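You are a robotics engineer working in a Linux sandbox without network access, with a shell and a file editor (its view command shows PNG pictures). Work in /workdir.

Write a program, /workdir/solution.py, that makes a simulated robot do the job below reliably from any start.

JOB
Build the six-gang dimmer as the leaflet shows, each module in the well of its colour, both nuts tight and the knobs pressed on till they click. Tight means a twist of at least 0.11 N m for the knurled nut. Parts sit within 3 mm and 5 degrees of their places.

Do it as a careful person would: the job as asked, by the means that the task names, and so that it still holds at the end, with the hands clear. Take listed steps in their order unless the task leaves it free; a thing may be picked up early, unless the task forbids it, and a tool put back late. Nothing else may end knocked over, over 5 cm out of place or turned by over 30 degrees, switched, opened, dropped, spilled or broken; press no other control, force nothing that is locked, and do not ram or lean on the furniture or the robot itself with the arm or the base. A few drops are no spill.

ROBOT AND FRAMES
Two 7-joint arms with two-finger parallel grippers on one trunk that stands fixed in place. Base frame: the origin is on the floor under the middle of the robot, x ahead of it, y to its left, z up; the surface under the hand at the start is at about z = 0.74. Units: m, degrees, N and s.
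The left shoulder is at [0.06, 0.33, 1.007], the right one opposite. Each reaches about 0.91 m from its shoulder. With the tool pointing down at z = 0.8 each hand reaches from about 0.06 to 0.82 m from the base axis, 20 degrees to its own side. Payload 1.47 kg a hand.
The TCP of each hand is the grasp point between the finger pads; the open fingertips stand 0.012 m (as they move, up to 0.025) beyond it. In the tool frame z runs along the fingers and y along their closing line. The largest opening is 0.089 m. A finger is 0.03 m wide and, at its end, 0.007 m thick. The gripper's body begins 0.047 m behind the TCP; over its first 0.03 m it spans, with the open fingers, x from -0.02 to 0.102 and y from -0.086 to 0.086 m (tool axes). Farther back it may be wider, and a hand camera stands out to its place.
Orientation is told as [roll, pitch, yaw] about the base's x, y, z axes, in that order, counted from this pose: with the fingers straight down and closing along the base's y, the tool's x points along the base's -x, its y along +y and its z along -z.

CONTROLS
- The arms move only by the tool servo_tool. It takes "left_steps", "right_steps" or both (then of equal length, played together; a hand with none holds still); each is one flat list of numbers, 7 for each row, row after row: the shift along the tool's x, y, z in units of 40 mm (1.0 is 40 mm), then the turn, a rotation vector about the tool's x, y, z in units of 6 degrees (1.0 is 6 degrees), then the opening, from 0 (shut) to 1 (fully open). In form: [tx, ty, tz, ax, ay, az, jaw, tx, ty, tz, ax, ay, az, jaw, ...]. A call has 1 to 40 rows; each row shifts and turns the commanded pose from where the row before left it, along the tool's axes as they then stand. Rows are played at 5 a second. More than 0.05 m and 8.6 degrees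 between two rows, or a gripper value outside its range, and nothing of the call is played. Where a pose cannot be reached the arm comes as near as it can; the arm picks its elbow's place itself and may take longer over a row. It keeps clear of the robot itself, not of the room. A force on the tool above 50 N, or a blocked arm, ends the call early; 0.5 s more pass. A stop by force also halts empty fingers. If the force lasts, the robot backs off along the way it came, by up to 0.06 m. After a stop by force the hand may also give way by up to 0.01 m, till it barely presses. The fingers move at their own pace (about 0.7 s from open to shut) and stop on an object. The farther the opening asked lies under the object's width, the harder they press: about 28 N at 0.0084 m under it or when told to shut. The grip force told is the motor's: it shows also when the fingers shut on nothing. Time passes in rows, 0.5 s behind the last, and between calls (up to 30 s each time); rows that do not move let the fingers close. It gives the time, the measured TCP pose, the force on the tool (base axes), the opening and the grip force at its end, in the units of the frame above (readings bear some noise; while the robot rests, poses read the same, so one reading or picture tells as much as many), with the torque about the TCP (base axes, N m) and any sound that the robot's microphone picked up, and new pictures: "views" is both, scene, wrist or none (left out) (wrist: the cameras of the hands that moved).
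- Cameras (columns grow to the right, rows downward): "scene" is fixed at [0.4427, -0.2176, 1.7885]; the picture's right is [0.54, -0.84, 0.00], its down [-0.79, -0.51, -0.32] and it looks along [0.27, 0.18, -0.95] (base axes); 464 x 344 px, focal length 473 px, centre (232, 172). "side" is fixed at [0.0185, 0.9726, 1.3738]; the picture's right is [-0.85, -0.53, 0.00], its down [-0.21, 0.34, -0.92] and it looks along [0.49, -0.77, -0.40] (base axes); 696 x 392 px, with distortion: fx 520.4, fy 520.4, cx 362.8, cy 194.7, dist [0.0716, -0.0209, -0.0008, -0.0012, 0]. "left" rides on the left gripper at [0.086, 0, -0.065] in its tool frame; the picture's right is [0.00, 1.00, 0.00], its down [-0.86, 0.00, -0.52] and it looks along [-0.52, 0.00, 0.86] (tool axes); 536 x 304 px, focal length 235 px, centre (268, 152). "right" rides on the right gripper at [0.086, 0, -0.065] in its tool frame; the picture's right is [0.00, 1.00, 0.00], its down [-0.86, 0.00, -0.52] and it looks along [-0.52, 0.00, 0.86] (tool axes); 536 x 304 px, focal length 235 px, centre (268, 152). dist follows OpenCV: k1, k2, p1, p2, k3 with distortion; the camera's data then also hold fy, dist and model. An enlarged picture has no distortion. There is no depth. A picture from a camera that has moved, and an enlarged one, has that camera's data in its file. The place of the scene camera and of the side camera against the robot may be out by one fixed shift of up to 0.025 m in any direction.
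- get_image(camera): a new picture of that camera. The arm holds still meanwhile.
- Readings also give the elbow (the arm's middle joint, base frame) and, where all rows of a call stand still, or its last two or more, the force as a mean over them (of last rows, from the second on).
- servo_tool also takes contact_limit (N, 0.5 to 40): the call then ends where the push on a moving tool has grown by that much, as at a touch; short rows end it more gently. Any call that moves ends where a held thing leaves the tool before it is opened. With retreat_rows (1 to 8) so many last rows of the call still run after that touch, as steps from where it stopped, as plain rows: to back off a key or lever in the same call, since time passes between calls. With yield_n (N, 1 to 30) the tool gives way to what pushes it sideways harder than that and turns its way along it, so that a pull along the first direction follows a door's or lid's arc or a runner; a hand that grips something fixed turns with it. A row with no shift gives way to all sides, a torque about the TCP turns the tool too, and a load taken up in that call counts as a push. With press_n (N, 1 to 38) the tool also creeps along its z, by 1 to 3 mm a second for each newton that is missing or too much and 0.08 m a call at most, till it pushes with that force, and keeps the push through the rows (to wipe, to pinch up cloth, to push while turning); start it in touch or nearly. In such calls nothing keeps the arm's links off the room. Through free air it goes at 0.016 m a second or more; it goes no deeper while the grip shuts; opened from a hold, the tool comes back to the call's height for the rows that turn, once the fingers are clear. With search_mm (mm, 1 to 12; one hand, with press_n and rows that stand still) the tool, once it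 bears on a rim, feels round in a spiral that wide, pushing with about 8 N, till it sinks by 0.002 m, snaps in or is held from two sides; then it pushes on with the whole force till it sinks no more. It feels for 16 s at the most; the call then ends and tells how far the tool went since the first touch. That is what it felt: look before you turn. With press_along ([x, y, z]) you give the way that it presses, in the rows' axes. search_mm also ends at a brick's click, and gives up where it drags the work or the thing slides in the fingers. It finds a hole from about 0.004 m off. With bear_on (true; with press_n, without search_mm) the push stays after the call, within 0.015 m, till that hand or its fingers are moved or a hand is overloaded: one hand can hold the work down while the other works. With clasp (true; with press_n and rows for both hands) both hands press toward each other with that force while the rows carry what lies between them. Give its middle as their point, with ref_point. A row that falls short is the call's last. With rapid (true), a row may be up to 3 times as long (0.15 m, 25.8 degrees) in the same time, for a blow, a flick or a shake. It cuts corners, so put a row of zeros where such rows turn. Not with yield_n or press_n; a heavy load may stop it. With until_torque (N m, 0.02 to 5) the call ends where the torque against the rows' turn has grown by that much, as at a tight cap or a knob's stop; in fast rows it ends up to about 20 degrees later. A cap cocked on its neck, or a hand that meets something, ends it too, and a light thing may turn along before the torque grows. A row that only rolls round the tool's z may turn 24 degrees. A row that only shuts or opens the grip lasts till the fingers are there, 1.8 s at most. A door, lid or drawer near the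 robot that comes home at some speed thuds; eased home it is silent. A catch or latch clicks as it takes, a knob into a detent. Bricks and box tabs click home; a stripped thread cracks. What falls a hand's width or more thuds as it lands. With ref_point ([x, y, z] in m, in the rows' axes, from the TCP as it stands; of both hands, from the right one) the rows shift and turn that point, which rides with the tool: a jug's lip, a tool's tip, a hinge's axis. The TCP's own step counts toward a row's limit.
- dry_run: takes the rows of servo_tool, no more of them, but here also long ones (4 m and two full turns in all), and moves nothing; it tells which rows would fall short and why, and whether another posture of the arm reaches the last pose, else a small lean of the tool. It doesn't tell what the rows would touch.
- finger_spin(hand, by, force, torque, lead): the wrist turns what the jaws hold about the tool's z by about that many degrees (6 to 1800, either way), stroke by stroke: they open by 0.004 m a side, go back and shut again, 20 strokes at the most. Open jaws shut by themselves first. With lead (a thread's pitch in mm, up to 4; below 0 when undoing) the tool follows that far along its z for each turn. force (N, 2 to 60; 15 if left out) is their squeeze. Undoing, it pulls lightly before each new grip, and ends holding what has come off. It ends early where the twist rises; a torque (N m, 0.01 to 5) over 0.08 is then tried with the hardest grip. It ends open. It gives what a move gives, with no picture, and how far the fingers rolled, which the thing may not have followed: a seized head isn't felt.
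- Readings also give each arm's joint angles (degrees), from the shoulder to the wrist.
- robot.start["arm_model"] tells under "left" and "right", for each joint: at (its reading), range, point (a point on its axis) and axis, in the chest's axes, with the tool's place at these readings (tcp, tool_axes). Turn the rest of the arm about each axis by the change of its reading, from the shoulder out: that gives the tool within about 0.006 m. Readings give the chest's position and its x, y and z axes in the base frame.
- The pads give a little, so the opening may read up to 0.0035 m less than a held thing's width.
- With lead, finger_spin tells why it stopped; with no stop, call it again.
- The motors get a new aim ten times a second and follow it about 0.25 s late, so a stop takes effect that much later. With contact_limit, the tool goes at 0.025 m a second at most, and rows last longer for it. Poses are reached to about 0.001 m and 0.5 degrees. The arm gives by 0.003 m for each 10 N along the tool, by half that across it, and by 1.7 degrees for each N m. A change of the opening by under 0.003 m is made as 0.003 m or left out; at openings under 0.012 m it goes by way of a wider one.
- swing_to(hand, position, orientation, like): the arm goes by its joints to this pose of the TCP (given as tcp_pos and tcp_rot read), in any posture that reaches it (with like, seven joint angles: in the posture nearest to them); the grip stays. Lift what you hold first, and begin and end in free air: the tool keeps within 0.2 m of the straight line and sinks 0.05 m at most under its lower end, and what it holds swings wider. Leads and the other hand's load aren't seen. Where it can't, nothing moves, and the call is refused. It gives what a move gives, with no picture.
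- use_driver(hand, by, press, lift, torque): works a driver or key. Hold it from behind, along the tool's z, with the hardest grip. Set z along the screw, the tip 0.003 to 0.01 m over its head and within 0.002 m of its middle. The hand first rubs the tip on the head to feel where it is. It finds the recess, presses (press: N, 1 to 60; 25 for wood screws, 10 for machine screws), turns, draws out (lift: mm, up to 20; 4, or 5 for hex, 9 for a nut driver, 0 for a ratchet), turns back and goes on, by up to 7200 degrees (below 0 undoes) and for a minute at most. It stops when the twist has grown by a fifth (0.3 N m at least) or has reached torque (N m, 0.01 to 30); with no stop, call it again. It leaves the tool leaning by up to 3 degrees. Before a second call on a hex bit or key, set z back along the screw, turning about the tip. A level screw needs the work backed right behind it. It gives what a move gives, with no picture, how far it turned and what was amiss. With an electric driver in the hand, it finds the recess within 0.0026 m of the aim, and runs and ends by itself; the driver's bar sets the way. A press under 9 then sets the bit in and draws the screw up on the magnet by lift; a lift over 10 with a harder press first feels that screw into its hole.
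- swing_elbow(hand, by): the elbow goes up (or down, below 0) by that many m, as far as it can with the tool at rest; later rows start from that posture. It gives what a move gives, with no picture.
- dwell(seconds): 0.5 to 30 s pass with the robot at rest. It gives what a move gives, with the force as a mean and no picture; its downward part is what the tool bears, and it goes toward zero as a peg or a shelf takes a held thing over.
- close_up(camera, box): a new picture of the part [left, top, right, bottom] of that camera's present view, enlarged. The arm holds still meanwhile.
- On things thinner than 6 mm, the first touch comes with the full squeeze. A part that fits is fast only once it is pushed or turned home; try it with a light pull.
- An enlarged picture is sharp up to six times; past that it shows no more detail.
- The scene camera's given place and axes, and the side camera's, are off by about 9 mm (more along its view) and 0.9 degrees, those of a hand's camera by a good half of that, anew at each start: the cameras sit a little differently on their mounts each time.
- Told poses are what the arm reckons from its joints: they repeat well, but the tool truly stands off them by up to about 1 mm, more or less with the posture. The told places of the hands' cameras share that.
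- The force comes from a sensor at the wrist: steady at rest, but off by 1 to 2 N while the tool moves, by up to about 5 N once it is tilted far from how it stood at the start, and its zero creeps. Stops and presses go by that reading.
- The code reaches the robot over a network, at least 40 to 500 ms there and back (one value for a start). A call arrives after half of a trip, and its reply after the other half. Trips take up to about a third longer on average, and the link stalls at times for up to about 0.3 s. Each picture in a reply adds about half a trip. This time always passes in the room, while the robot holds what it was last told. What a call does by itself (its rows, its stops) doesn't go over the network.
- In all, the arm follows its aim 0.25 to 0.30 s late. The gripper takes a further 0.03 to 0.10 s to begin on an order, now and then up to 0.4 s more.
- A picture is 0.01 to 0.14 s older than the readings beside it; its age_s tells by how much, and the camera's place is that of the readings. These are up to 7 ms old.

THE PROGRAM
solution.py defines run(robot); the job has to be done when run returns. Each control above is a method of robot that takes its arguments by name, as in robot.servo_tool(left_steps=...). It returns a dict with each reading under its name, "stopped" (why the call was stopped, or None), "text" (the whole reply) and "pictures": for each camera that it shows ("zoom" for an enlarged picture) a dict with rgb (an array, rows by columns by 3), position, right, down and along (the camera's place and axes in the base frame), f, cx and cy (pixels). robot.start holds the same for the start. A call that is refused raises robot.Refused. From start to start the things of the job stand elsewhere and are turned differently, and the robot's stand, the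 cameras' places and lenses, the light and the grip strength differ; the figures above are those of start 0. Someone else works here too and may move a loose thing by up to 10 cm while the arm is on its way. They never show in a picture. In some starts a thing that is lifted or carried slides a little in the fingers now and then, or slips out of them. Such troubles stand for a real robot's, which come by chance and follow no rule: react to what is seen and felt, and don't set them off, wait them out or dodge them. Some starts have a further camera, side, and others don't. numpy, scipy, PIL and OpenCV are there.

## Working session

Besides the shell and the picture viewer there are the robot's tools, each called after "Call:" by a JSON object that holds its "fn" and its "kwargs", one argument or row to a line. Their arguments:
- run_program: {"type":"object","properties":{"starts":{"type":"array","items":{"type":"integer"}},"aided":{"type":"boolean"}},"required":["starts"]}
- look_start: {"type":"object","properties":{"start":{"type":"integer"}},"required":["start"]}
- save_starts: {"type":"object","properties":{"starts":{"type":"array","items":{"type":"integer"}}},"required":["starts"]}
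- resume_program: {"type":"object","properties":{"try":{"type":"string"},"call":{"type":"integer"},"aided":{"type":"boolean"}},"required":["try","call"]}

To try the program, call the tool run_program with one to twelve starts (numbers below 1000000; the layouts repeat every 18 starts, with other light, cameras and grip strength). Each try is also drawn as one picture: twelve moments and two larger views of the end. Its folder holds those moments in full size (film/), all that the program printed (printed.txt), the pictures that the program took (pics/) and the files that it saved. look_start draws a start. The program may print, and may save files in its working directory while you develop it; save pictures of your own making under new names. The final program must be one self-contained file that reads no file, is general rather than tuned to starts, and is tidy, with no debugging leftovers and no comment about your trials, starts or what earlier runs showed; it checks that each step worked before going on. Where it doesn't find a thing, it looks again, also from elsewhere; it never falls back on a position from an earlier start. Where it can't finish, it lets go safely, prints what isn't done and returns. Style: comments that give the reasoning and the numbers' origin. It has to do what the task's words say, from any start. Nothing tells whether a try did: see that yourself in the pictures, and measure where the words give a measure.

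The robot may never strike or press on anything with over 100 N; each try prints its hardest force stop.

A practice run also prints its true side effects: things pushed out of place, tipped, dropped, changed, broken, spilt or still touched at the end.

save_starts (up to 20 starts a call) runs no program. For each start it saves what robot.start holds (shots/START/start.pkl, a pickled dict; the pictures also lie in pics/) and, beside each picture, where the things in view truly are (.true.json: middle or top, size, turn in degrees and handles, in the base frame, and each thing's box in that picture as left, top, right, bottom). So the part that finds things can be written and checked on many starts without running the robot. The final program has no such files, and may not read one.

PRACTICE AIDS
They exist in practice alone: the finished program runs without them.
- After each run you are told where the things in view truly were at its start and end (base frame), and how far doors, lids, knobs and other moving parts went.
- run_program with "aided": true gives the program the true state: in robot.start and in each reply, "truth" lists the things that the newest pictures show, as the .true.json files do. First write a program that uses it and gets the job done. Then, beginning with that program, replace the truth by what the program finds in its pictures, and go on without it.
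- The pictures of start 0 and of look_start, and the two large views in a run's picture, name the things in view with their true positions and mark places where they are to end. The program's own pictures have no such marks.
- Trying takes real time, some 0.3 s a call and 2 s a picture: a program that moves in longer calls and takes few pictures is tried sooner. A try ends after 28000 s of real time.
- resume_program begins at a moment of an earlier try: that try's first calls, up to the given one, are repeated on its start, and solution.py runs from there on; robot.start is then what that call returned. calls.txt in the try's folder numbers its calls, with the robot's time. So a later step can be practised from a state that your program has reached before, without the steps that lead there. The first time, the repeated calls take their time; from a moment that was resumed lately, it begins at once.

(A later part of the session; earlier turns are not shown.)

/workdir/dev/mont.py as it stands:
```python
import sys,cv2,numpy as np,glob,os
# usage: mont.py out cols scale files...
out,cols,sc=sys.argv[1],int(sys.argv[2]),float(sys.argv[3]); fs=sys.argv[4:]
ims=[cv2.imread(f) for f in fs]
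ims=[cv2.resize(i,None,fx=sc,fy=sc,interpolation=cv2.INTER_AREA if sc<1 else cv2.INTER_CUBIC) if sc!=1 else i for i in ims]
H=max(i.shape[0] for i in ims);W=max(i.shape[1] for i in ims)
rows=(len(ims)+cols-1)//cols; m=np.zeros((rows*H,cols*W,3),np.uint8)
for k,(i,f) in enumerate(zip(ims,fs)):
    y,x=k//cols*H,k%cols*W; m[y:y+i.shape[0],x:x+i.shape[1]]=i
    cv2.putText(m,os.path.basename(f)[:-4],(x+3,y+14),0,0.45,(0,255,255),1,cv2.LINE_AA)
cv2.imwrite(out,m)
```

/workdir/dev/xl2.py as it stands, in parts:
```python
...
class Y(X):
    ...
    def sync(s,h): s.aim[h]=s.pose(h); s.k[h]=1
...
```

Call:
{"fn": "run_program", "kwargs": {
  "starts": [0],
  "aided": true
}}

```text
start 0: the program crashed; ended at 40 s after 20 calls; force stops 0; side effects: none; picture: runs/011_start0/film.png
truly, at the start (base frame, m): dimmer module middle [0.696, -0.157, 0.762], turned -91.0 degrees; dimmer module middle [0.746, -0.217, 0.762], turned 164.0 degrees; dimmer module middle [0.762, -0.135, 0.762], turned -15.0 degrees; dimmer module middle [0.652, -0.234, 0.762], turned 109.0 degrees; dimmer module middle [0.711, -0.409, 0.762], turned -151.0 degrees; dimmer module middle [0.499, 0.111, 0.762], turned 8.0 degrees; faceplate middle [0.71, 0.166, 0.775], turned -115.0 degrees; knurled nut middle [0.582, -0.107, 0.747], turned -75.0 degrees; knurled nut middle [0.457, 0.05, 0.747], turned 106.0 degrees; dimmer knob middle [0.591, -0.269, 0.748], turned -36.0 degrees; dimmer knob middle [0.793, 0.038, 0.748], turned -28.0 degrees; dimmer knob middle [0.5, -0.156, 0.748], turned 20.0 degrees; dimmer knob middle [0.721, 0.291, 0.748], turned -48.0 degrees; dimmer knob middle [0.815, 0.353, 0.748], turned 112.0 degrees; dimmer knob middle [0.551, 0.213, 0.748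], turned 53.0 degrees; plate rest middle [0.71, 0.166, 0.758], turned -115.0 degrees
truly, at the end (base frame, m): dimmer module middle [0.64, -0.015, 0.766], turned -90.0 degrees; dimmer module middle [0.746, -0.217, 0.762], turned 164.0 degrees; dimmer module middle [0.762, -0.135, 0.762], turned -15.0 degrees; dimmer module middle [0.58, -0.015, 0.766], turned 90.0 degrees; dimmer module middle [0.711, -0.409, 0.762], turned -151.0 degrees; dimmer module middle [0.499, 0.111, 0.762], turned 8.0 degrees; faceplate middle [0.71, 0.166, 0.775], turned -115.0 degrees; knurled nut middle [0.582, -0.107, 0.747], turned -75.0 degrees; knurled nut middle [0.457, 0.05, 0.747], turned 106.0 degrees; dimmer knob middle [0.591, -0.269, 0.748], turned -36.0 degrees; dimmer knob middle [0.793, 0.038, 0.748], turned -28.0 degrees; dimmer knob middle [0.5, -0.156, 0.748], turned 20.0 degrees; dimmer knob middle [0.721, 0.291, 0.748], turned -48.0 degrees; dimmer knob middle [0.815, 0.353, 0.748], turned 112.0 degrees; dimmer knob middle [0.551, 0.213, 0.748], turned 53.0 degrees; plate rest middle [0.71, 0.166, 0.758], turned -115.0 degrees
, 0.8495] [0.1, -0.1, -90.9] F [0.0, 0.2, -0.4] T [-0.03, 0.0, 0.0] w 0.038 25.3  
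26.4 r mv [ 0.6412 -0.0143  0.8535] | [0.642, -0.0153, 0.8531] [0.2, -0.2, -90.3] F [0.1, -0.5, -0.5] T [0.05, 0.01, 0.0] w 0.038 25.2  
28.2 r mv [ 0.6412 -0.0143  0.7957] | [0.6414, -0.0139, 0.7957] [0.0, 0.1, -90.1] F [0.2, 0.0, -0.5] T [0.0, 0.03, -0.01] w 0.038 25.1  
30.1 r mv [ 0.6412 -0.0143  0.7777] | [0.642, -0.0146, 0.7912] [0.0, 0.1, -90.1] F [0.0, 0.1, 0.5] T [-0.01, -0.01, 0.0] w 0.038 24.7 stopped in row 6 (right hand): the force on the tool changed by as muc 
bottom z 0.7530167308680402
38.0 r mv [ 0.6412 -0.0142  0.7912] | [0.6399, -0.0157, 0.7824] [-0.3, 0.5, -90.3] F [-0.7, 0.4, 1.5] T [-0.01, 0.0, 0.0] w 0.038 24.6 stopped in row 1 (right hand): it sank and bears again, or is held fro ['the right tool went since the first touch: [-0.0029, -0.0016, -0.0087]']
solution.py:90: RuntimeWarning: invalid value encountered in divide
  d=(p-p0)/np.linalg.norm(p-p0); s.aim[h]=(p0+d*((m-p0)@d),R)
bottom z 0.7442167308680402
39.5 r grip 0.495 | [0.6396, -0.0159, 0.7822] [-0.3, 0.5, -90.3] F [-1.5, -0.4, -0.2] T [-0.03, 0.02, -0.02] w 0.0436 0.0  
Traceback (most recent call last):
  File "solution.py", line 114, in run
    x.grip(h,0.044/W,3); x.move(h,x.aim[h][0]+[0,0,0.07],R); x.zoom(h,'a%d'%yaw,T+[0,0,0.03],0.03); x.tell('module')
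                         ~~~~~~^^^^^^^^^^^^^^^^^^^^^^^^^^^^
  File "solution.py", line 88, in move
    p=np.array(p,float); p0=s.aim[h][0]; r=X.move(s,h,p,R,**kw); m,Rm=s.pose(h)
                                           ~~~~~~^^^^^^^^^^^^^^
  File "solution.py", line 33, in move
    rows=s.rows(h,p,R,jaw,step,dstep)+[[0]*6+[s.jaw[h]]]*hold
         ~~~~~~^^^^^^^^^^^^^^^^^^^^^^
  File "solution.py", line 85, in rows
    def rows(s,h,p,R,jaw=None,step=0.04,dstep=8,n=None,frm=None): return X.rows(s,h,p,R,jaw,step,dstep,n,s.aim[h])
                                                                         ~~~~~~^^^^^^^^^^^^^^^^^^^^^^^^^^^^^^^^^^^
  File "solution.py", line 25, in rows
    n=n or max(1,int(math.ceil(max(np.linalg.norm(p-p0)/step,np.degrees(np.linalg.norm(w))/dstep))))
                     ~~~~~~~~~^^^^^^^^^^^^^^^^^^^^^^^^^^^^^^^^^^^^^^^^^^^^^^^^^^^^^^^^^^^^^^^^^^^^
ValueError: cannot convert float NaN to integer
```

```bash
cd /workdir/runs; cd $(ls -d 0* | tail -1); pwd; sed -n 7,40p printed.txt | cut -c1-330; tail -1 calls.txt;  python3 ../../dev/mont.py /tmp/a.png 3 0.8 a*.png b?.png c?.png
```

```text
/workdir/runs/011_start0
11.7 r mv [ 0.58   -0.0155  0.7957] | [0.5801, -0.0156, 0.7965] [0.0, 0.0, -89.8] F [0.1, 0.0, -0.3] T [-0.02, 0.01, -0.01] w 0.038 24.8  
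14.2 r mv [ 0.58   -0.0155  0.7777] | [0.5799, -0.015, 0.7826] [-0.1, 0.0, -89.8] F [-0.2, 0.1, 0.2] T [0.0, -0.01, -0.01] w 0.038 25.4 stopped in row 9 (right hand): the force on the tool changed by as muc 
bottom z 0.7444167308680402
15.6 r grip 0.495 | [0.5799, -0.015, 0.7826] [-0.1, 0.0, -89.8] F [0.0, 0.0, -0.1] T [0.0, 0.0, -0.01] w 0.0439 0.1  
16.7 r mv [ 0.58   -0.0155  0.8526] | [0.5793, -0.0149, 0.8524] [-0.1, 0.0, -89.8] F [-0.1, 0.1, -0.4] T [-0.02, -0.02, 0.01] w 0.0439 0.0  
[([0.58, -0.015, 0.766], 90.0, 0)]
19.4 r mv [ 0.696 -0.157  0.85 ] | [0.6952, -0.1555, 0.8506] [0.1, -0.1, -90.9] F [0.0, 0.0, -0.2] T [0.0, 0.0, 0.0] w 0.052 0.0  
21.3 r mv [ 0.696  -0.157   0.7782] | [0.6964, -0.1559, 0.7788] [0.2, -0.1, -90.9] F [0.2, 0.0, 0.2] T [-0.01, 0.02, 0.0] w 0.052 0.0  
23.0 r grip 0.315 | [0.6966, -0.1567, 0.7778] [0.2, -0.1, -90.9] F [0.0, 0.0, 0.4] T [-0.03, -0.04, 0.0] w 0.038 25.1  
24.9 r mv [ 0.696 -0.157  0.85 ] | [0.6954, -0.1567, 0.8495] [0.1, -0.1, -90.9] F [0.0, 0.2, -0.4] T [-0.03, 0.0, 0.0] w 0.038 25.3  
26.4 r mv [ 0.6412 -0.0143  0.8535] | [0.642, -0.0153, 0.8531] [0.2, -0.2, -90.3] F [0.1, -0.5, -0.5] T [0.05, 0.01, 0.0] w 0.038 25.2  
28.2 r mv [ 0.6412 -0.0143  0.7957] | [0.6414, -0.0139, 0.7957] [0.0, 0.1, -90.1] F [0.2, 0.0, -0.5] T [0.0, 0.03, -0.01] w 0.038 25.1  
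30.1 r mv [ 0.6412 -0.0143  0.7777] | [0.642, -0.0146, 0.7912] [0.0, 0.1, -90.1] F [0.0, 0.1, 0.5] T [-0.01, -0.01, 0.0] w 0.038 24.7 stopped in row 6 (right hand): the force on the tool changed by as muc 
bottom z 0.7530167308680402
38.0 r mv [ 0.6412 -0.0142  0.7912] | [0.6399, -0.0157, 0.7824] [-0.3, 0.5, -90.3] F [-0.7, 0.4, 1.5] T [-0.01, 0.0, 0.0] w 0.038 24.6 stopped in row 1 (right hand): it sank and bears again, or is held fro ['the right tool went since the first touch: [-0.0029, -0.0016, -0.0087]']
solution.py:90: RuntimeWarning: invalid value encountered in divide
  d=(p-p0)/np.linalg.norm(p-p0); s.aim[h]=(p0+d*((m-p0)@d),R)
bottom z 0.7442167308680402
39.5 r grip 0.495 | [0.6396, -0.0159, 0.7822] [-0.3, 0.5, -90.3] F [-1.5, -0.4, -0.2] T [-0.03, 0.02, -0.02] w 0.0436 0.0  
Traceback (most recent call last):
  File "solution.py", line 114, in run
    x.grip(h,0.044/W,3); x.move(h,x.aim[h][0]+[0,0,0.07],R); x.zoom(h,'a%d'%yaw,T+[0,0,0.03],0.03); x.tell('module')
                         ~~~~~~^^^^^^^^^^^^^^^^^^^^^^^^^^^^
  File "solution.py", line 88, in move
    p=np.array(p,float); p0=s.aim[h][0]; r=X.move(s,h,p,R,**kw); m,Rm=s.pose(h)
                                           ~~~~~~^^^^^^^^^^^^^^
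  File "solution.py", line 33, in move
    rows=s.rows(h,p,R,jaw,step,dstep)+[[0]*6+[s.jaw[h]]]*hold
         ~~~~~~^^^^^^^^^^^^^^^^^^^^^^
  File "solution.py", line 85, in rows
20 39.5 s servo_tool[ WARN:0@0.010] global loadsave.cpp:275 findDecoder imread_('b?.png'): can't open/read file: check file path/integrity
[ WARN:0@0.010] global loadsave.cpp:275 findDecoder imread_('c?.png'): can't open/read file: check file path/integrity
Traceback (most recent call last):
  File "/workdir/runs/011_start0/../../dev/mont.py", line 5, in <module>
    ims=[cv2.resize(i,None,fx=sc,fy=sc,interpolation=cv2.INTER_AREA if sc<1 else cv2.INTER_CUBIC) if sc!=1 else i for i in ims]
         ~~~~~~~~~~^^^^^^^^^^^^^^^^^^^^^^^^^^^^^^^^^^^^^^^^^^^^^^^^^^^^^^^^^^^^^^^^^^^^^^^^^^^^^^
cv2.error: OpenCV(4.12.0) /io/opencv/modules/imgproc/src/resize.cpp:4208: error: (-215:Assertion failed) !ssize.empty() in function 'resize'
```

View /tmp/a.png

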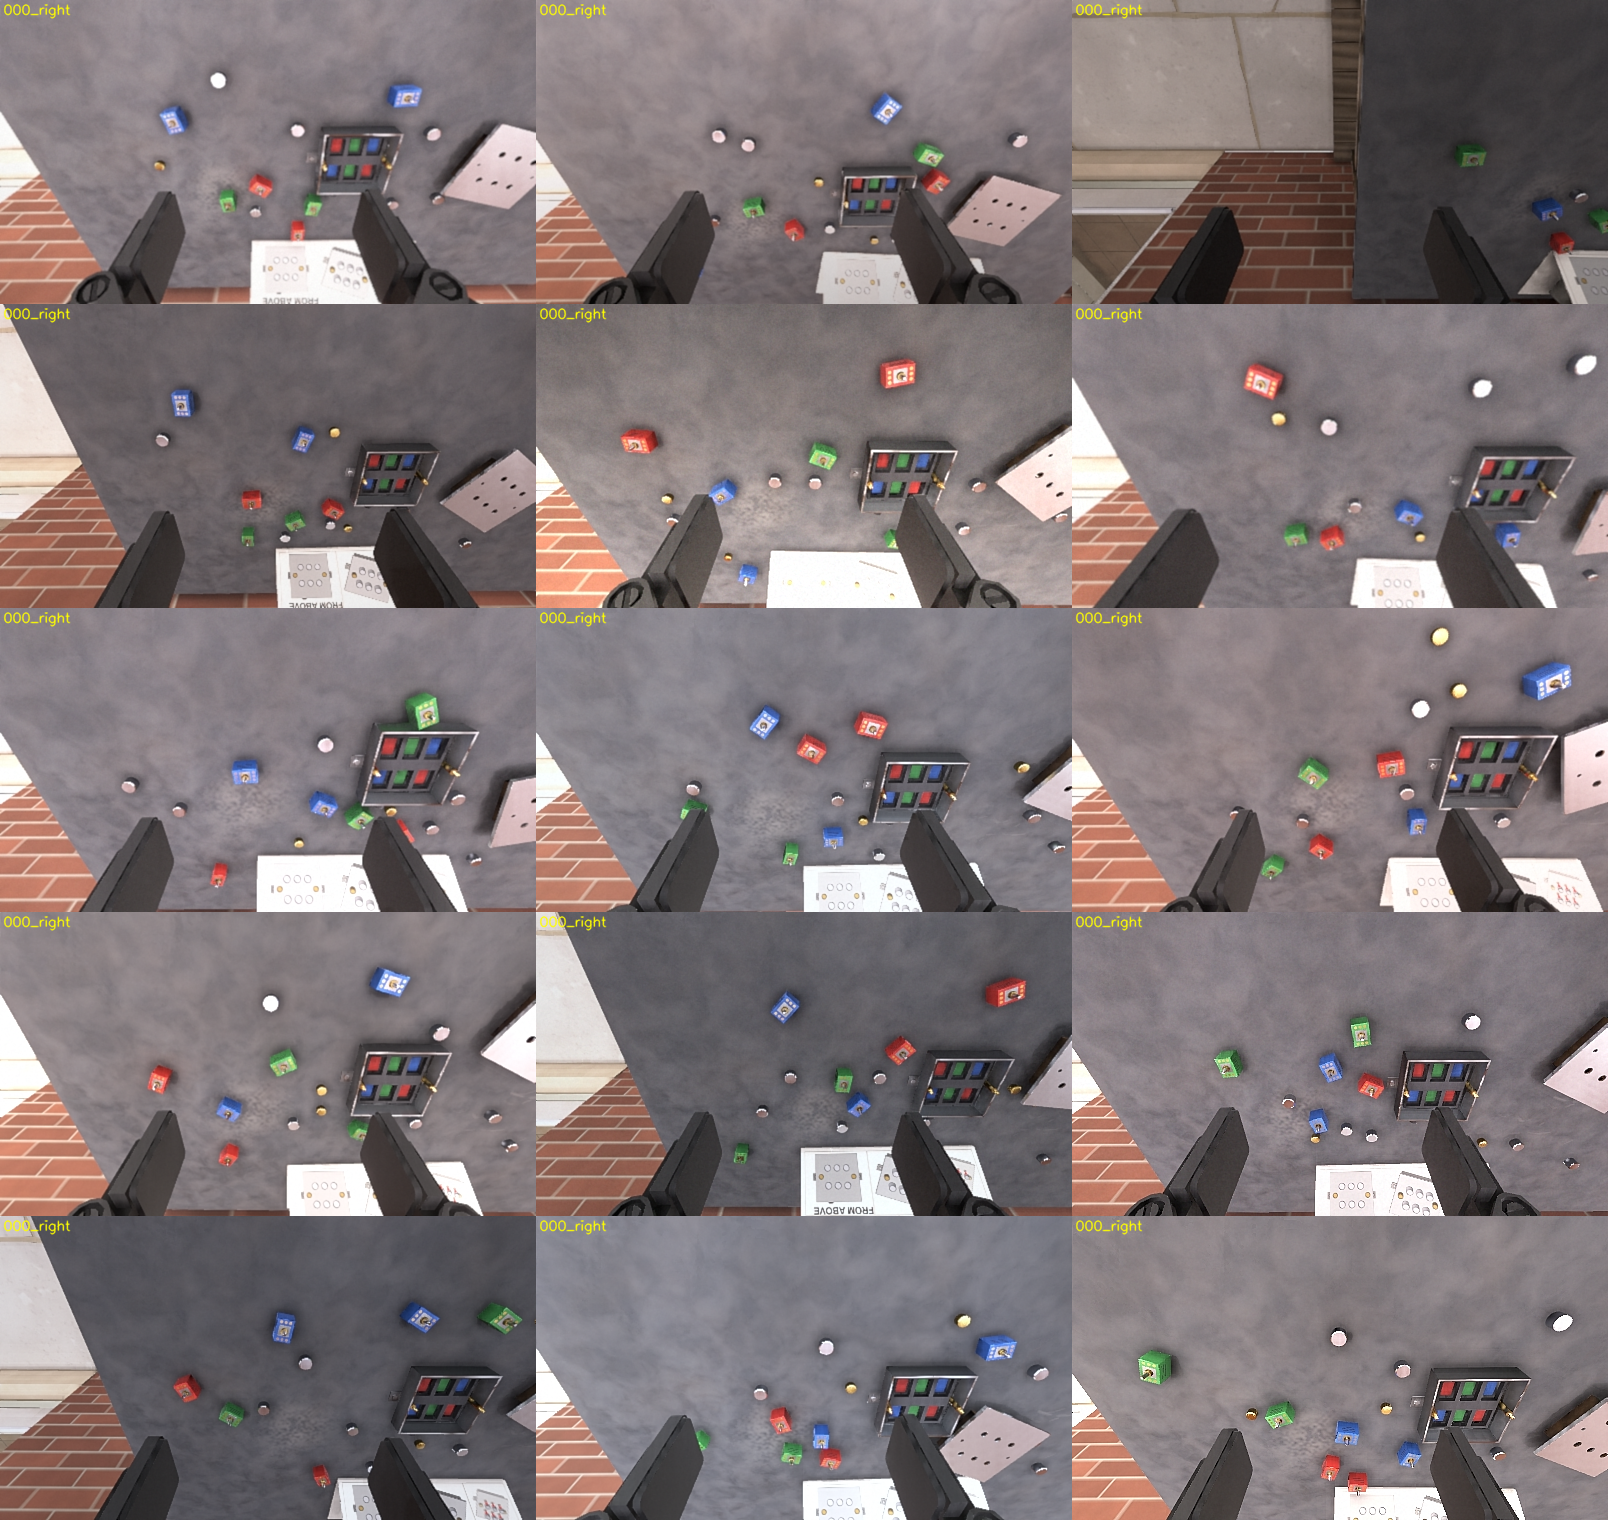

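```bash
cd /workdir; ls dev runs; cat dev/xlib.py
```

```text
dev:
e1.py
e2.py
e3.py
e4.py
e5.py
e6.py
fit0.py
fit1.py
fit2.py
fit3.py
fit4.py
he.npy
mk.sh
mk2.sh
mont.py
v2.npy
xl2.py
xlib.py

runs:
002_start0
003_start0
004_start0
005_start0
007_start0
008_start0
009_start0
010_start0
011_start0
import numpy as np, cv2, pickle, time, math
from scipy.spatial.transform import Rotation as Rot
np.set_printoptions(precision=4,suppress=True,linewidth=170)
R0=np.diag([-1.,1.,-1.])
def rpy2R(r): return Rot.from_euler('xyz',r,degrees=True).as_matrix()@R0
def R2rpy(R): return Rot.from_matrix(R@R0).as_euler('xyz',degrees=True)
def rv(v): return Rot.from_rotvec(v).as_matrix()
def Rz(d): return rv([0,0,math.radians(d)])
def Ry(d): return rv([0,math.radians(d),0])
def Rx(d): return rv([math.radians(d),0,0])
def down(yaw,tilt=0,roll=0): return Rz(yaw)@Ry(tilt)@Rx(roll)@R0
LOG=[]
class X:
    def __init__(s,robot):
        s.r=robot; s.last=robot.start; s.jaw={h:min(1,robot.start[h+'_grip_width']/0.0888) for h in('left','right')}; s.n=0; s.truth=robot.start.get('truth')
    def pose(s,h): return np.array(s.last[h+'_tcp_pos']),rpy2R(s.last[h+'_tcp_rot'])
    def upd(s,r):
        if 'time_s' in r: s.last=r
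        if r.get('truth'): s.truth=r['truth']
        return r
    def rows(s,h,p,R,jaw=None,step=0.04,dstep=8,n=None,frm=None):
        p0,Ra=frm or s.pose(h); p=np.array(p,float)
        if jaw is not None: s.jaw[h]=jaw
        w=Rot.from_matrix(Ra.T@R).as_rotvec()
        n=n or max(1,int(math.ceil(max(np.linalg.norm(p-p0)/step,np.degrees(np.linalg.norm(w))/dstep))))
        out=[]
        for i in range(n):
            Ri=Ra@rv(w*i/n)
            out.append(list(Ri.T@(p-p0)/n/0.04)+list(np.degrees(w)/n/6)+[s.jaw[h]])
        return out
    def move(s,h,p,R=None,jaw=None,step=0.04,dstep=8,hold=0,quiet=False,**kw):
        if R is None: R=s.pose(h)[1]
        rows=s.rows(h,p,R,jaw,step,dstep)+[[0]*6+[s.jaw[h]]]*hold
        for i in range(0,len(rows),40):
            r=s.upd(s.r.servo_tool(**{h+'_steps':[float(v) for row in rows[i:i+40] for v in row]},**kw))
            if r['stopped']: break
        if not quiet: s.show(h,'mv %s'%np.round(p,4))
        return r
    def grip(s,h,jaw,n=3,**kw):
        s.jaw[h]=jaw
        r=s.upd(s.r.servo_tool(**{h+'_steps':[0,0,0,0,0,0,float(jaw)]*n},**kw)); s.show(h,'grip %.3f'%jaw); return r
    def swing(s,h,p,R,like=None):
        kw={} if like is None else {'like':[float(v) for v in like]}
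        r=s.upd(s.r.swing_to(hand=h,position=[float(v) for v in p],orientation=[float(v) for v in R2rpy(R)],**kw)); s.show(h,'swing %s'%np.round(p,4)); return r
    def show(s,h,tag=''):
        r=s.last
        known=('time_s','left_','right_','chest')
        extra=[l for l in r['text'].split('\n') if not l.startswith(known)]
        print('%.1f'%r['time_s'],h[0],tag,'|',r[h+'_tcp_pos'],r[h+'_tcp_rot'],'F',r[h+'_force'],'T',r[h+'_wrist_torque'],'w',r[h+'_grip_width'],r[h+'_grasp_force'],'q',[round(v) for v in r[h+'_joint angles']],r['stopped'] or '',extra or '')
    def pic(s,cam,name,box=None):
        if box is None: r=s.r.get_image(camera=cam); p=r['pictures'][cam]
        else: r=s.r.close_up(camera=cam,box=[int(round(v)) for v in box]); p=r['pictures']['zoom']
        s.upd(r); p=dict(p); p['state']={k:v for k,v in s.last.items() if k not in('pictures','text')}; p['truth']=r.get('truth'); p['cam']=cam
        pickle.dump(p,open(name+'.pkl','wb')); cv2.imwrite(name+'.png',p['rgb'][...,::-1]); return p
    def camnow(s,cam):
        if cam in('left','right'):
            p,R=s.pose(cam); c,sn=0.8565,0.5162
            return dict(position=p+R@[0.086,0,-0.065],right=R@[0,1,0],down=R@[-c,0,-sn],along=R@[-sn,0,c],f=235.3,cx=268,cy=152,size=(536,304))
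        c=dict(s.r.start['pictures'][cam]); c['size']=c['rgb'].shape[1::-1]; return c
    def zoom(s,cam,name,P,rad):
        c=s.camnow(cam); u,v=proj(c,P); d=(np.array(P)-c['position'])@c['along']; W,H=c['size']
        hh=min(H/2,max(rad*c['f']/d,H/12)); hw=hh*W/H
        u=min(max(u,hw),W-hw); v=min(max(v,hh),H-hh)
        return s.pic(cam,name,[u-hw,v-hh,u+hw,v+hh])
    def things(s,name): return [t for t in s.truth if name in t['name']]
def proj(c,P):
    d=np.asarray(P,float)-c['position']; z=d@c['along']
    return np.stack([c['cx']+c['f']*(d@c['right'])/z,c['cy']+c['f']*(d@c['down'])/z],-1)
def unproj(c,uv,z):
    uv=np.asarray(uv,float)
    d=c['along']+((uv[...,0:1]-c['cx'])*c['right']+(uv[...,1:2]-c['cy'])*c['down'])/c['f']
    return c['position']+d*((z-c['position'][2])/d[...,2:3])
def tip(w): return 0.0591+0.055*math.cos(math.asin((w/2-0.009)/0.055))+0.061-0.15
def frame(z,x):
    z=np.array(z,float); z/=np.linalg.norm(z); x=np.array(x,float); x-=z*(x@z); x/=np.linalg.norm(x); return np.stack([x,np.cross(z,x),z],1)
UP=np.array([0,0,1.])
def az(d): return np.array([math.cos(math.radians(d)),math.sin(math.radians(d)),0])
```

```bash
cd /workdir; cat dev/xl2.py; cat dev/e6.py; cat dev/mk2.sh; cat dev/fit0.py
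```

```text
W=0.0888
def hand(a,t=0):
    A=az(a); s,c=math.sin(math.radians(t)),math.cos(math.radians(t)); return frame(A*s-UP*c,A*c+UP*s)
class Y(X):
    """as X, but rows start from the commanded pose"""
    def __init__(s,robot):
        X.__init__(s,robot); s.aim={h:s.pose(h) for h in('left','right')}; s.k={h:1 for h in s.aim}
    def rows(s,h,p,R,jaw=None,step=0.04,dstep=8,n=None,frm=None): return X.rows(s,h,p,R,jaw,step,dstep,n,s.aim[h])
    def move(s,h,p,R=None,**kw):
        if R is None: R=s.aim[h][1]
        p=np.array(p,float); p0=s.aim[h][0]; r=X.move(s,h,p,R,**kw); m,Rm=s.pose(h)
        if r['stopped']:
            d=(p-p0)/np.linalg.norm(p-p0); s.aim[h]=(p0+d*((m-p0)@d),R)
        elif 'out of reach' in r['text'] or 'press_n' in kw: s.sync(h)
        else:
            s.k[h]=min(s.k[h]+1,6); g=1/s.k[h]
            s.aim[h]=(p+g*(m-p),rv(g*Rot.from_matrix(Rm@R.T).as_rotvec())@R)
        return r
    def sync(s,h): s.aim[h]=s.pose(h); s.k[h]=1
    def show(s,h,tag=''):
        r=s.last
        extra=[l for l in r['text'].split('\n') if not l.startswith(('time_s','left_','right_','chest')) and 'joints allow' not in l and l!=r['stopped']]
        print('%.1f'%r['time_s'],h[0],tag,'|',r[h+'_tcp_pos'],r[h+'_tcp_rot'],'F',r[h+'_force'],'T',r[h+'_wrist_torque'],'w',r[h+'_grip_width'],r[h+'_grasp_force'],(r['stopped'] or '')[:70],extra or '')
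    def tell(s,name): print([(t['centre'],t['yaw'],t['tilt']) for t in s.things(name) if 'rest' not in t['name'] and abs(t['centre'][0]-.61)<.09 and abs(t['centre'][1]-.02)<.09])
def run(robot):
    x=Y(robot); h='right'
    x.move('left',[0.35,0.42,1.05],down(60))
    for M,yaw,T in [([0.6515,-0.234,0.74],109-180,[0.58,-0.0155,0.7435]),([0.696,-0.157,0.74],-91,[0.64,-0.0155,0.7435])]:
        M=np.array(M); T=np.array(T); R=down(yaw); zt=0.014+tip(0.038)
        x.move(h,M+[0,0,0.11],R,jaw=0.052/W); x.move(h,M+[0,0,zt],R); x.grip(h,0.028/W,4)
        x.move(h,M+[0,0,0.11],R); R=down(-90)
        if yaw==-91: T=T+[0.0012,0.0012,0]
        x.move(h,T+[0,0,0.11],R); x.move(h,T+[0,0,zt+0.014],R)
        x.move(h,T+[0,0,zt-0.004],R,step=0.002,contact_limit=4); print('bottom z',x.pose(h)[0][2]-zt)
        if x.pose(h)[0][2]-zt>0.748:
            x.move(h,x.aim[h][0],R,press_n=8,search_mm=3); print('bottom z',x.pose(h)[0][2]-zt)
        x.grip(h,0.044/W,3); x.move(h,x.aim[h][0]+[0,0,0.07],R); x.zoom(h,'a%d'%yaw,T+[0,0,0.03],0.03); x.tell('module')
    x.move(h,[0.4,-0.35,1.0],R)
    C=np.array([0.7104,0.1662,0.778]); h='left'
    x.move(h,[0.6,0.2,0.92],hand(-40),jaw=0.053/W); x.move(h,[0.6,0.2,0.92],hand(65))
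    R=hand(65,45)
    def at(z,w=0.051): return C+[0,0,z]-R@[-0.015,0,tip(w)]
    x.move(h,at(0.04),R); x.move(h,at(0.003),R)
    x.move(h,at(-0.008),R,step=0.001,contact_limit=2.5)
    x.move(h,x.aim[h][0]+[0,0,0.0012],R); x.grip(h,0.040/W,5)
    p,Rg=x.pose(h); c=p+Rg@[-0.015,0,tip(0.047)]; c[2]=0.778; off=Rg.T@(c-p)
    x.move(h,p+[0,0,0.05],R,step=0.01)
    B=np.array([0.610,0.020,0.7765])
    for a in(65,25,-15,-55,-90):
        R2=hand(a,45); x.move(h,B+[0,0,0.05]-R2@off,R2,step=0.02,dstep=5)
    x.move(h,B+[0,0,0.021]-R2@off,R2); x.pic(h,'b0'); x.tell('plate')
    x.move(h,B+[0,0,0.018]-R2@off,R2,step=0.001,contact_limit=2.5)
    x.grip(h,0.052/W,4); x.pic(h,'b3');x.zoom('side','b4',B,0.07); x.tell('plate')
    x.move(h,B+[0,0,0.08]-R2@off,R2)
    x.move(h,[0.4,0.4,1.0],hand(-90))
    h='right'; N=np.array([0.5822,-0.1076,0.74]); R=down(-90); zt=0.002+tip(0.018)
    x.move(h,N+[0,0,0.11],R,jaw=0.034/W); x.move(h,N+[0,0,zt],R); x.grip(h,0.008/W,4)
    x.move(h,N+[0,0,0.11],R); x.zoom(h,'c0',x.pose(h)[0]+[0,0,-0.018],0.02)
    S=np.array([0.610,-0.041,0.7857]); x.move(h,S+[0,0,0.05],R); x.move(h,S+[0,0,zt+0.003],R)
    x.zoom('side','c1',S,0.02)
    x.move(h,S+[0,0,zt-0.008],R,step=0.001,contact_limit=3); print('nut bottom',x.pose(h)[0][2]-zt); x.zoom('side','c2',S,0.02); x.tell('nut')
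#!/bin/bash
cat /workdir/dev/xlib.py /workdir/dev/xl2.py "$1" > /workdir/solution.py
from xlib import *
from scipy.optimize import least_squares
def load(d,n): return pickle.load(open(f'/workdir/runs/{d}/{n}.pkl','rb'))
def cam_of(p,he):
    C=np.stack([p['right'],p['down'],p['along']],1); U,_,V=np.linalg.svd(C); C=U@V
    C2=C@rv(he[3:6]); return dict(position=p['position']+C@he[:3],right=C2[:,0],down=C2[:,1],along=C2[:,2],f=p['f'],cx=p['cx'],cy=p['cy'])
def search(img,uv,nrm,r,sign=None,off=0.0):
    t=np.arange(-r-1,r+1.01,0.5); tan=nrm[:,::-1]*[1,-1]
    prof=0
    for k in(-1.5,0,1.5):
        q=(uv[:,None]+t[None,:,None]*nrm[:,None]+k*tan[:,None]-off).astype(np.float32)
        prof=prof+cv2.remap(img,q[...,0],q[...,1],cv2.INTER_LINEAR,borderMode=cv2.BORDER_REPLICATE)/3
    g=prof[:,2:]-prof[:,:-2]
    if g.ndim==3: g=np.linalg.norm(g,axis=2)
    elif sign is not None: g=g*np.reshape(sign,(-1,1))
    else: g=abs(g)
    tt=t[1:-1]; k=np.clip(np.argmax(g*np.exp(-0.5*(tt/r)**2),1),1,len(tt)-2); i=np.arange(len(k))
    a,b,c=g[i,k-1],g[i,k],g[i,k+1]; d=np.clip(0.5*(a-c)/np.minimum(a-2*b+c,-1e-6),-1,1)
    return tt[k]+0.5*d,b
def rect(cx,cy,hx,hy,z,n=6,sides=(0,1,2,3)):
    s=np.linspace(-0.8,0.8,n); P=[];N=[]
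    for k,(nx,ny) in enumerate([(1,0),(-1,0),(0,1),(0,-1)]):
        if k not in sides: continue
        for u in s:
            P.append([cx+(nx*hx if nx else u*hx),cy+(ny*hy if ny else u*hy),z]); N.append([nx,ny,0])
    return np.array(P),np.array(N,float)
def circ(cx,cy,r,z,n=24):
    a=np.arange(n)*2*np.pi/n; N=np.stack([np.cos(a),np.sin(a),0*a],1); return N*r+[cx,cy,z],N
def normals(c,P,N):
    T=np.cross([0,0,1.],N); uv=proj(c,P); t=proj(c,P+T*1e-4)-uv; n=t[:,::-1]*[1,-1]; n/=np.linalg.norm(n,axis=1)[:,None]
    n*=np.sign(((proj(c,P+N*1e-4)-uv)*n).sum(1))[:,None]; return uv,n
if __name__=='__main__':
    for n in ['b7','b8','b9']:
        p=load('005_start0',n); im=p['rgb'].astype(int); sat=im.max(2)-im.min(2)
        k,lab,st,ce=cv2.connectedComponentsWithStats((sat>50).astype(np.uint8))
        for i in range(1,k):
            if st[i,4]>800:
                ys,xs=np.nonzero(lab==i); W=unproj(p,np.stack([xs,ys],1)+.5,0.742)[:,:2].astype(np.float32); print(n,im[lab==i].mean(0).round(),np.round(cv2.minAreaRect(W*1000)[0],1),np.round(cv2.minAreaRect(W*1000)[1],1),round(cv2.minAreaRect(W*1000)[2],1))
    for n in ['p0','p1','p2']:
        p=load('005_start0',n); im=p['rgb'].astype(int)
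        k,lab,st,ce=cv2.connectedComponentsWithStats((im.mean(2)<120).astype(np.uint8))
        for i in range(1,k):
            if 20<st[i,4]<800:
                ys,xs=np.nonzero(lab==i); W=unproj(p,np.stack([xs,ys],1)+.5,0.778)[:,:2].astype(np.float32); c,r=cv2.minEnclosingCircle(W*1000); print(n,np.round((Rz(115)@[c[0]-710,c[1]-166,0])[:2],1),round(2*r,1))
```

View /workdir/start0/pics/000_scene.png

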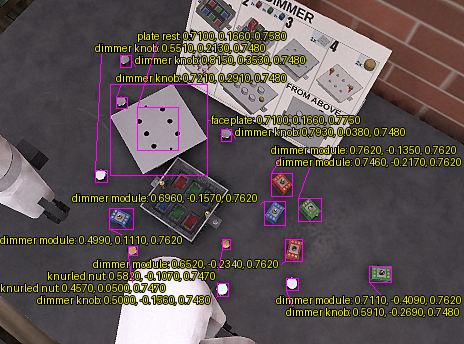

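View /workdir/start0/pics/000_side.png

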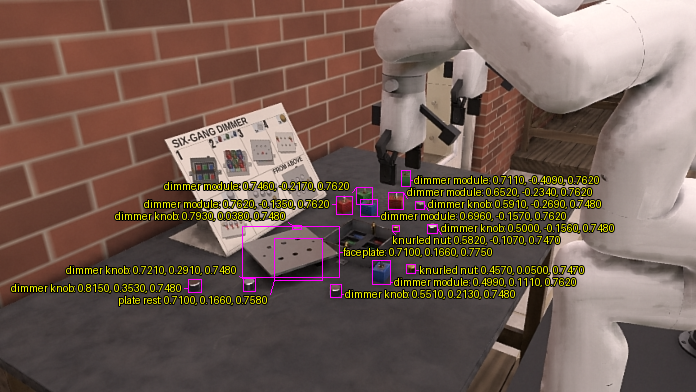

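```bash
cd /workdir; python - <<'E'
import re
s=open('dev/xl2.py').read()
s=s.replace("""        if r['stopped']:
            d=(p-p0)/np.linalg.norm(p-p0); s.aim[h]=(p0+d*((m-p0)@d),R)
        elif 'out of reach' in r['text'] or 'press_n' in kw: s.sync(h)
""","""        if 'out of reach' in r['text'] or 'press_n' in kw: s.sync(h)
        elif r['stopped'] and np.linalg.norm(p-p0)>1e-5:
            d=(p-p0)/np.linalg.norm(p-p0); s.aim[h]=(p0+d*((m-p0)@d),R)
""")
open('dev/xl2.py','w').write(s)
E
bash dev/mk2.sh dev/e6.py; ls runs/011_start0 runs/011_start0/*
```

```text
runs/011_start0/a-71.pkl
runs/011_start0/a-71.png
runs/011_start0/calls.txt
runs/011_start0/film.png
runs/011_start0/printed.txt
runs/011_start0/solution.py

runs/011_start0:
a-71.pkl
a-71.png
calls.txt
film
film.png
pics
printed.txt
solution.py

runs/011_start0/film:
00_0s.png
01_6s.png
02_6s.png
03_12s.png
04_17s.png
05_17s.png
06_23s.png
07_23s.png
08_28s.png
09_38s.png
10_38s.png
11_40s.png

runs/011_start0/pics:
000_left.json
000_left.png
000_right.json
000_right.png
000_scene.json
000_scene.png
000_side.json
000_side.png
014_zoom.json
014_zoom.png
```

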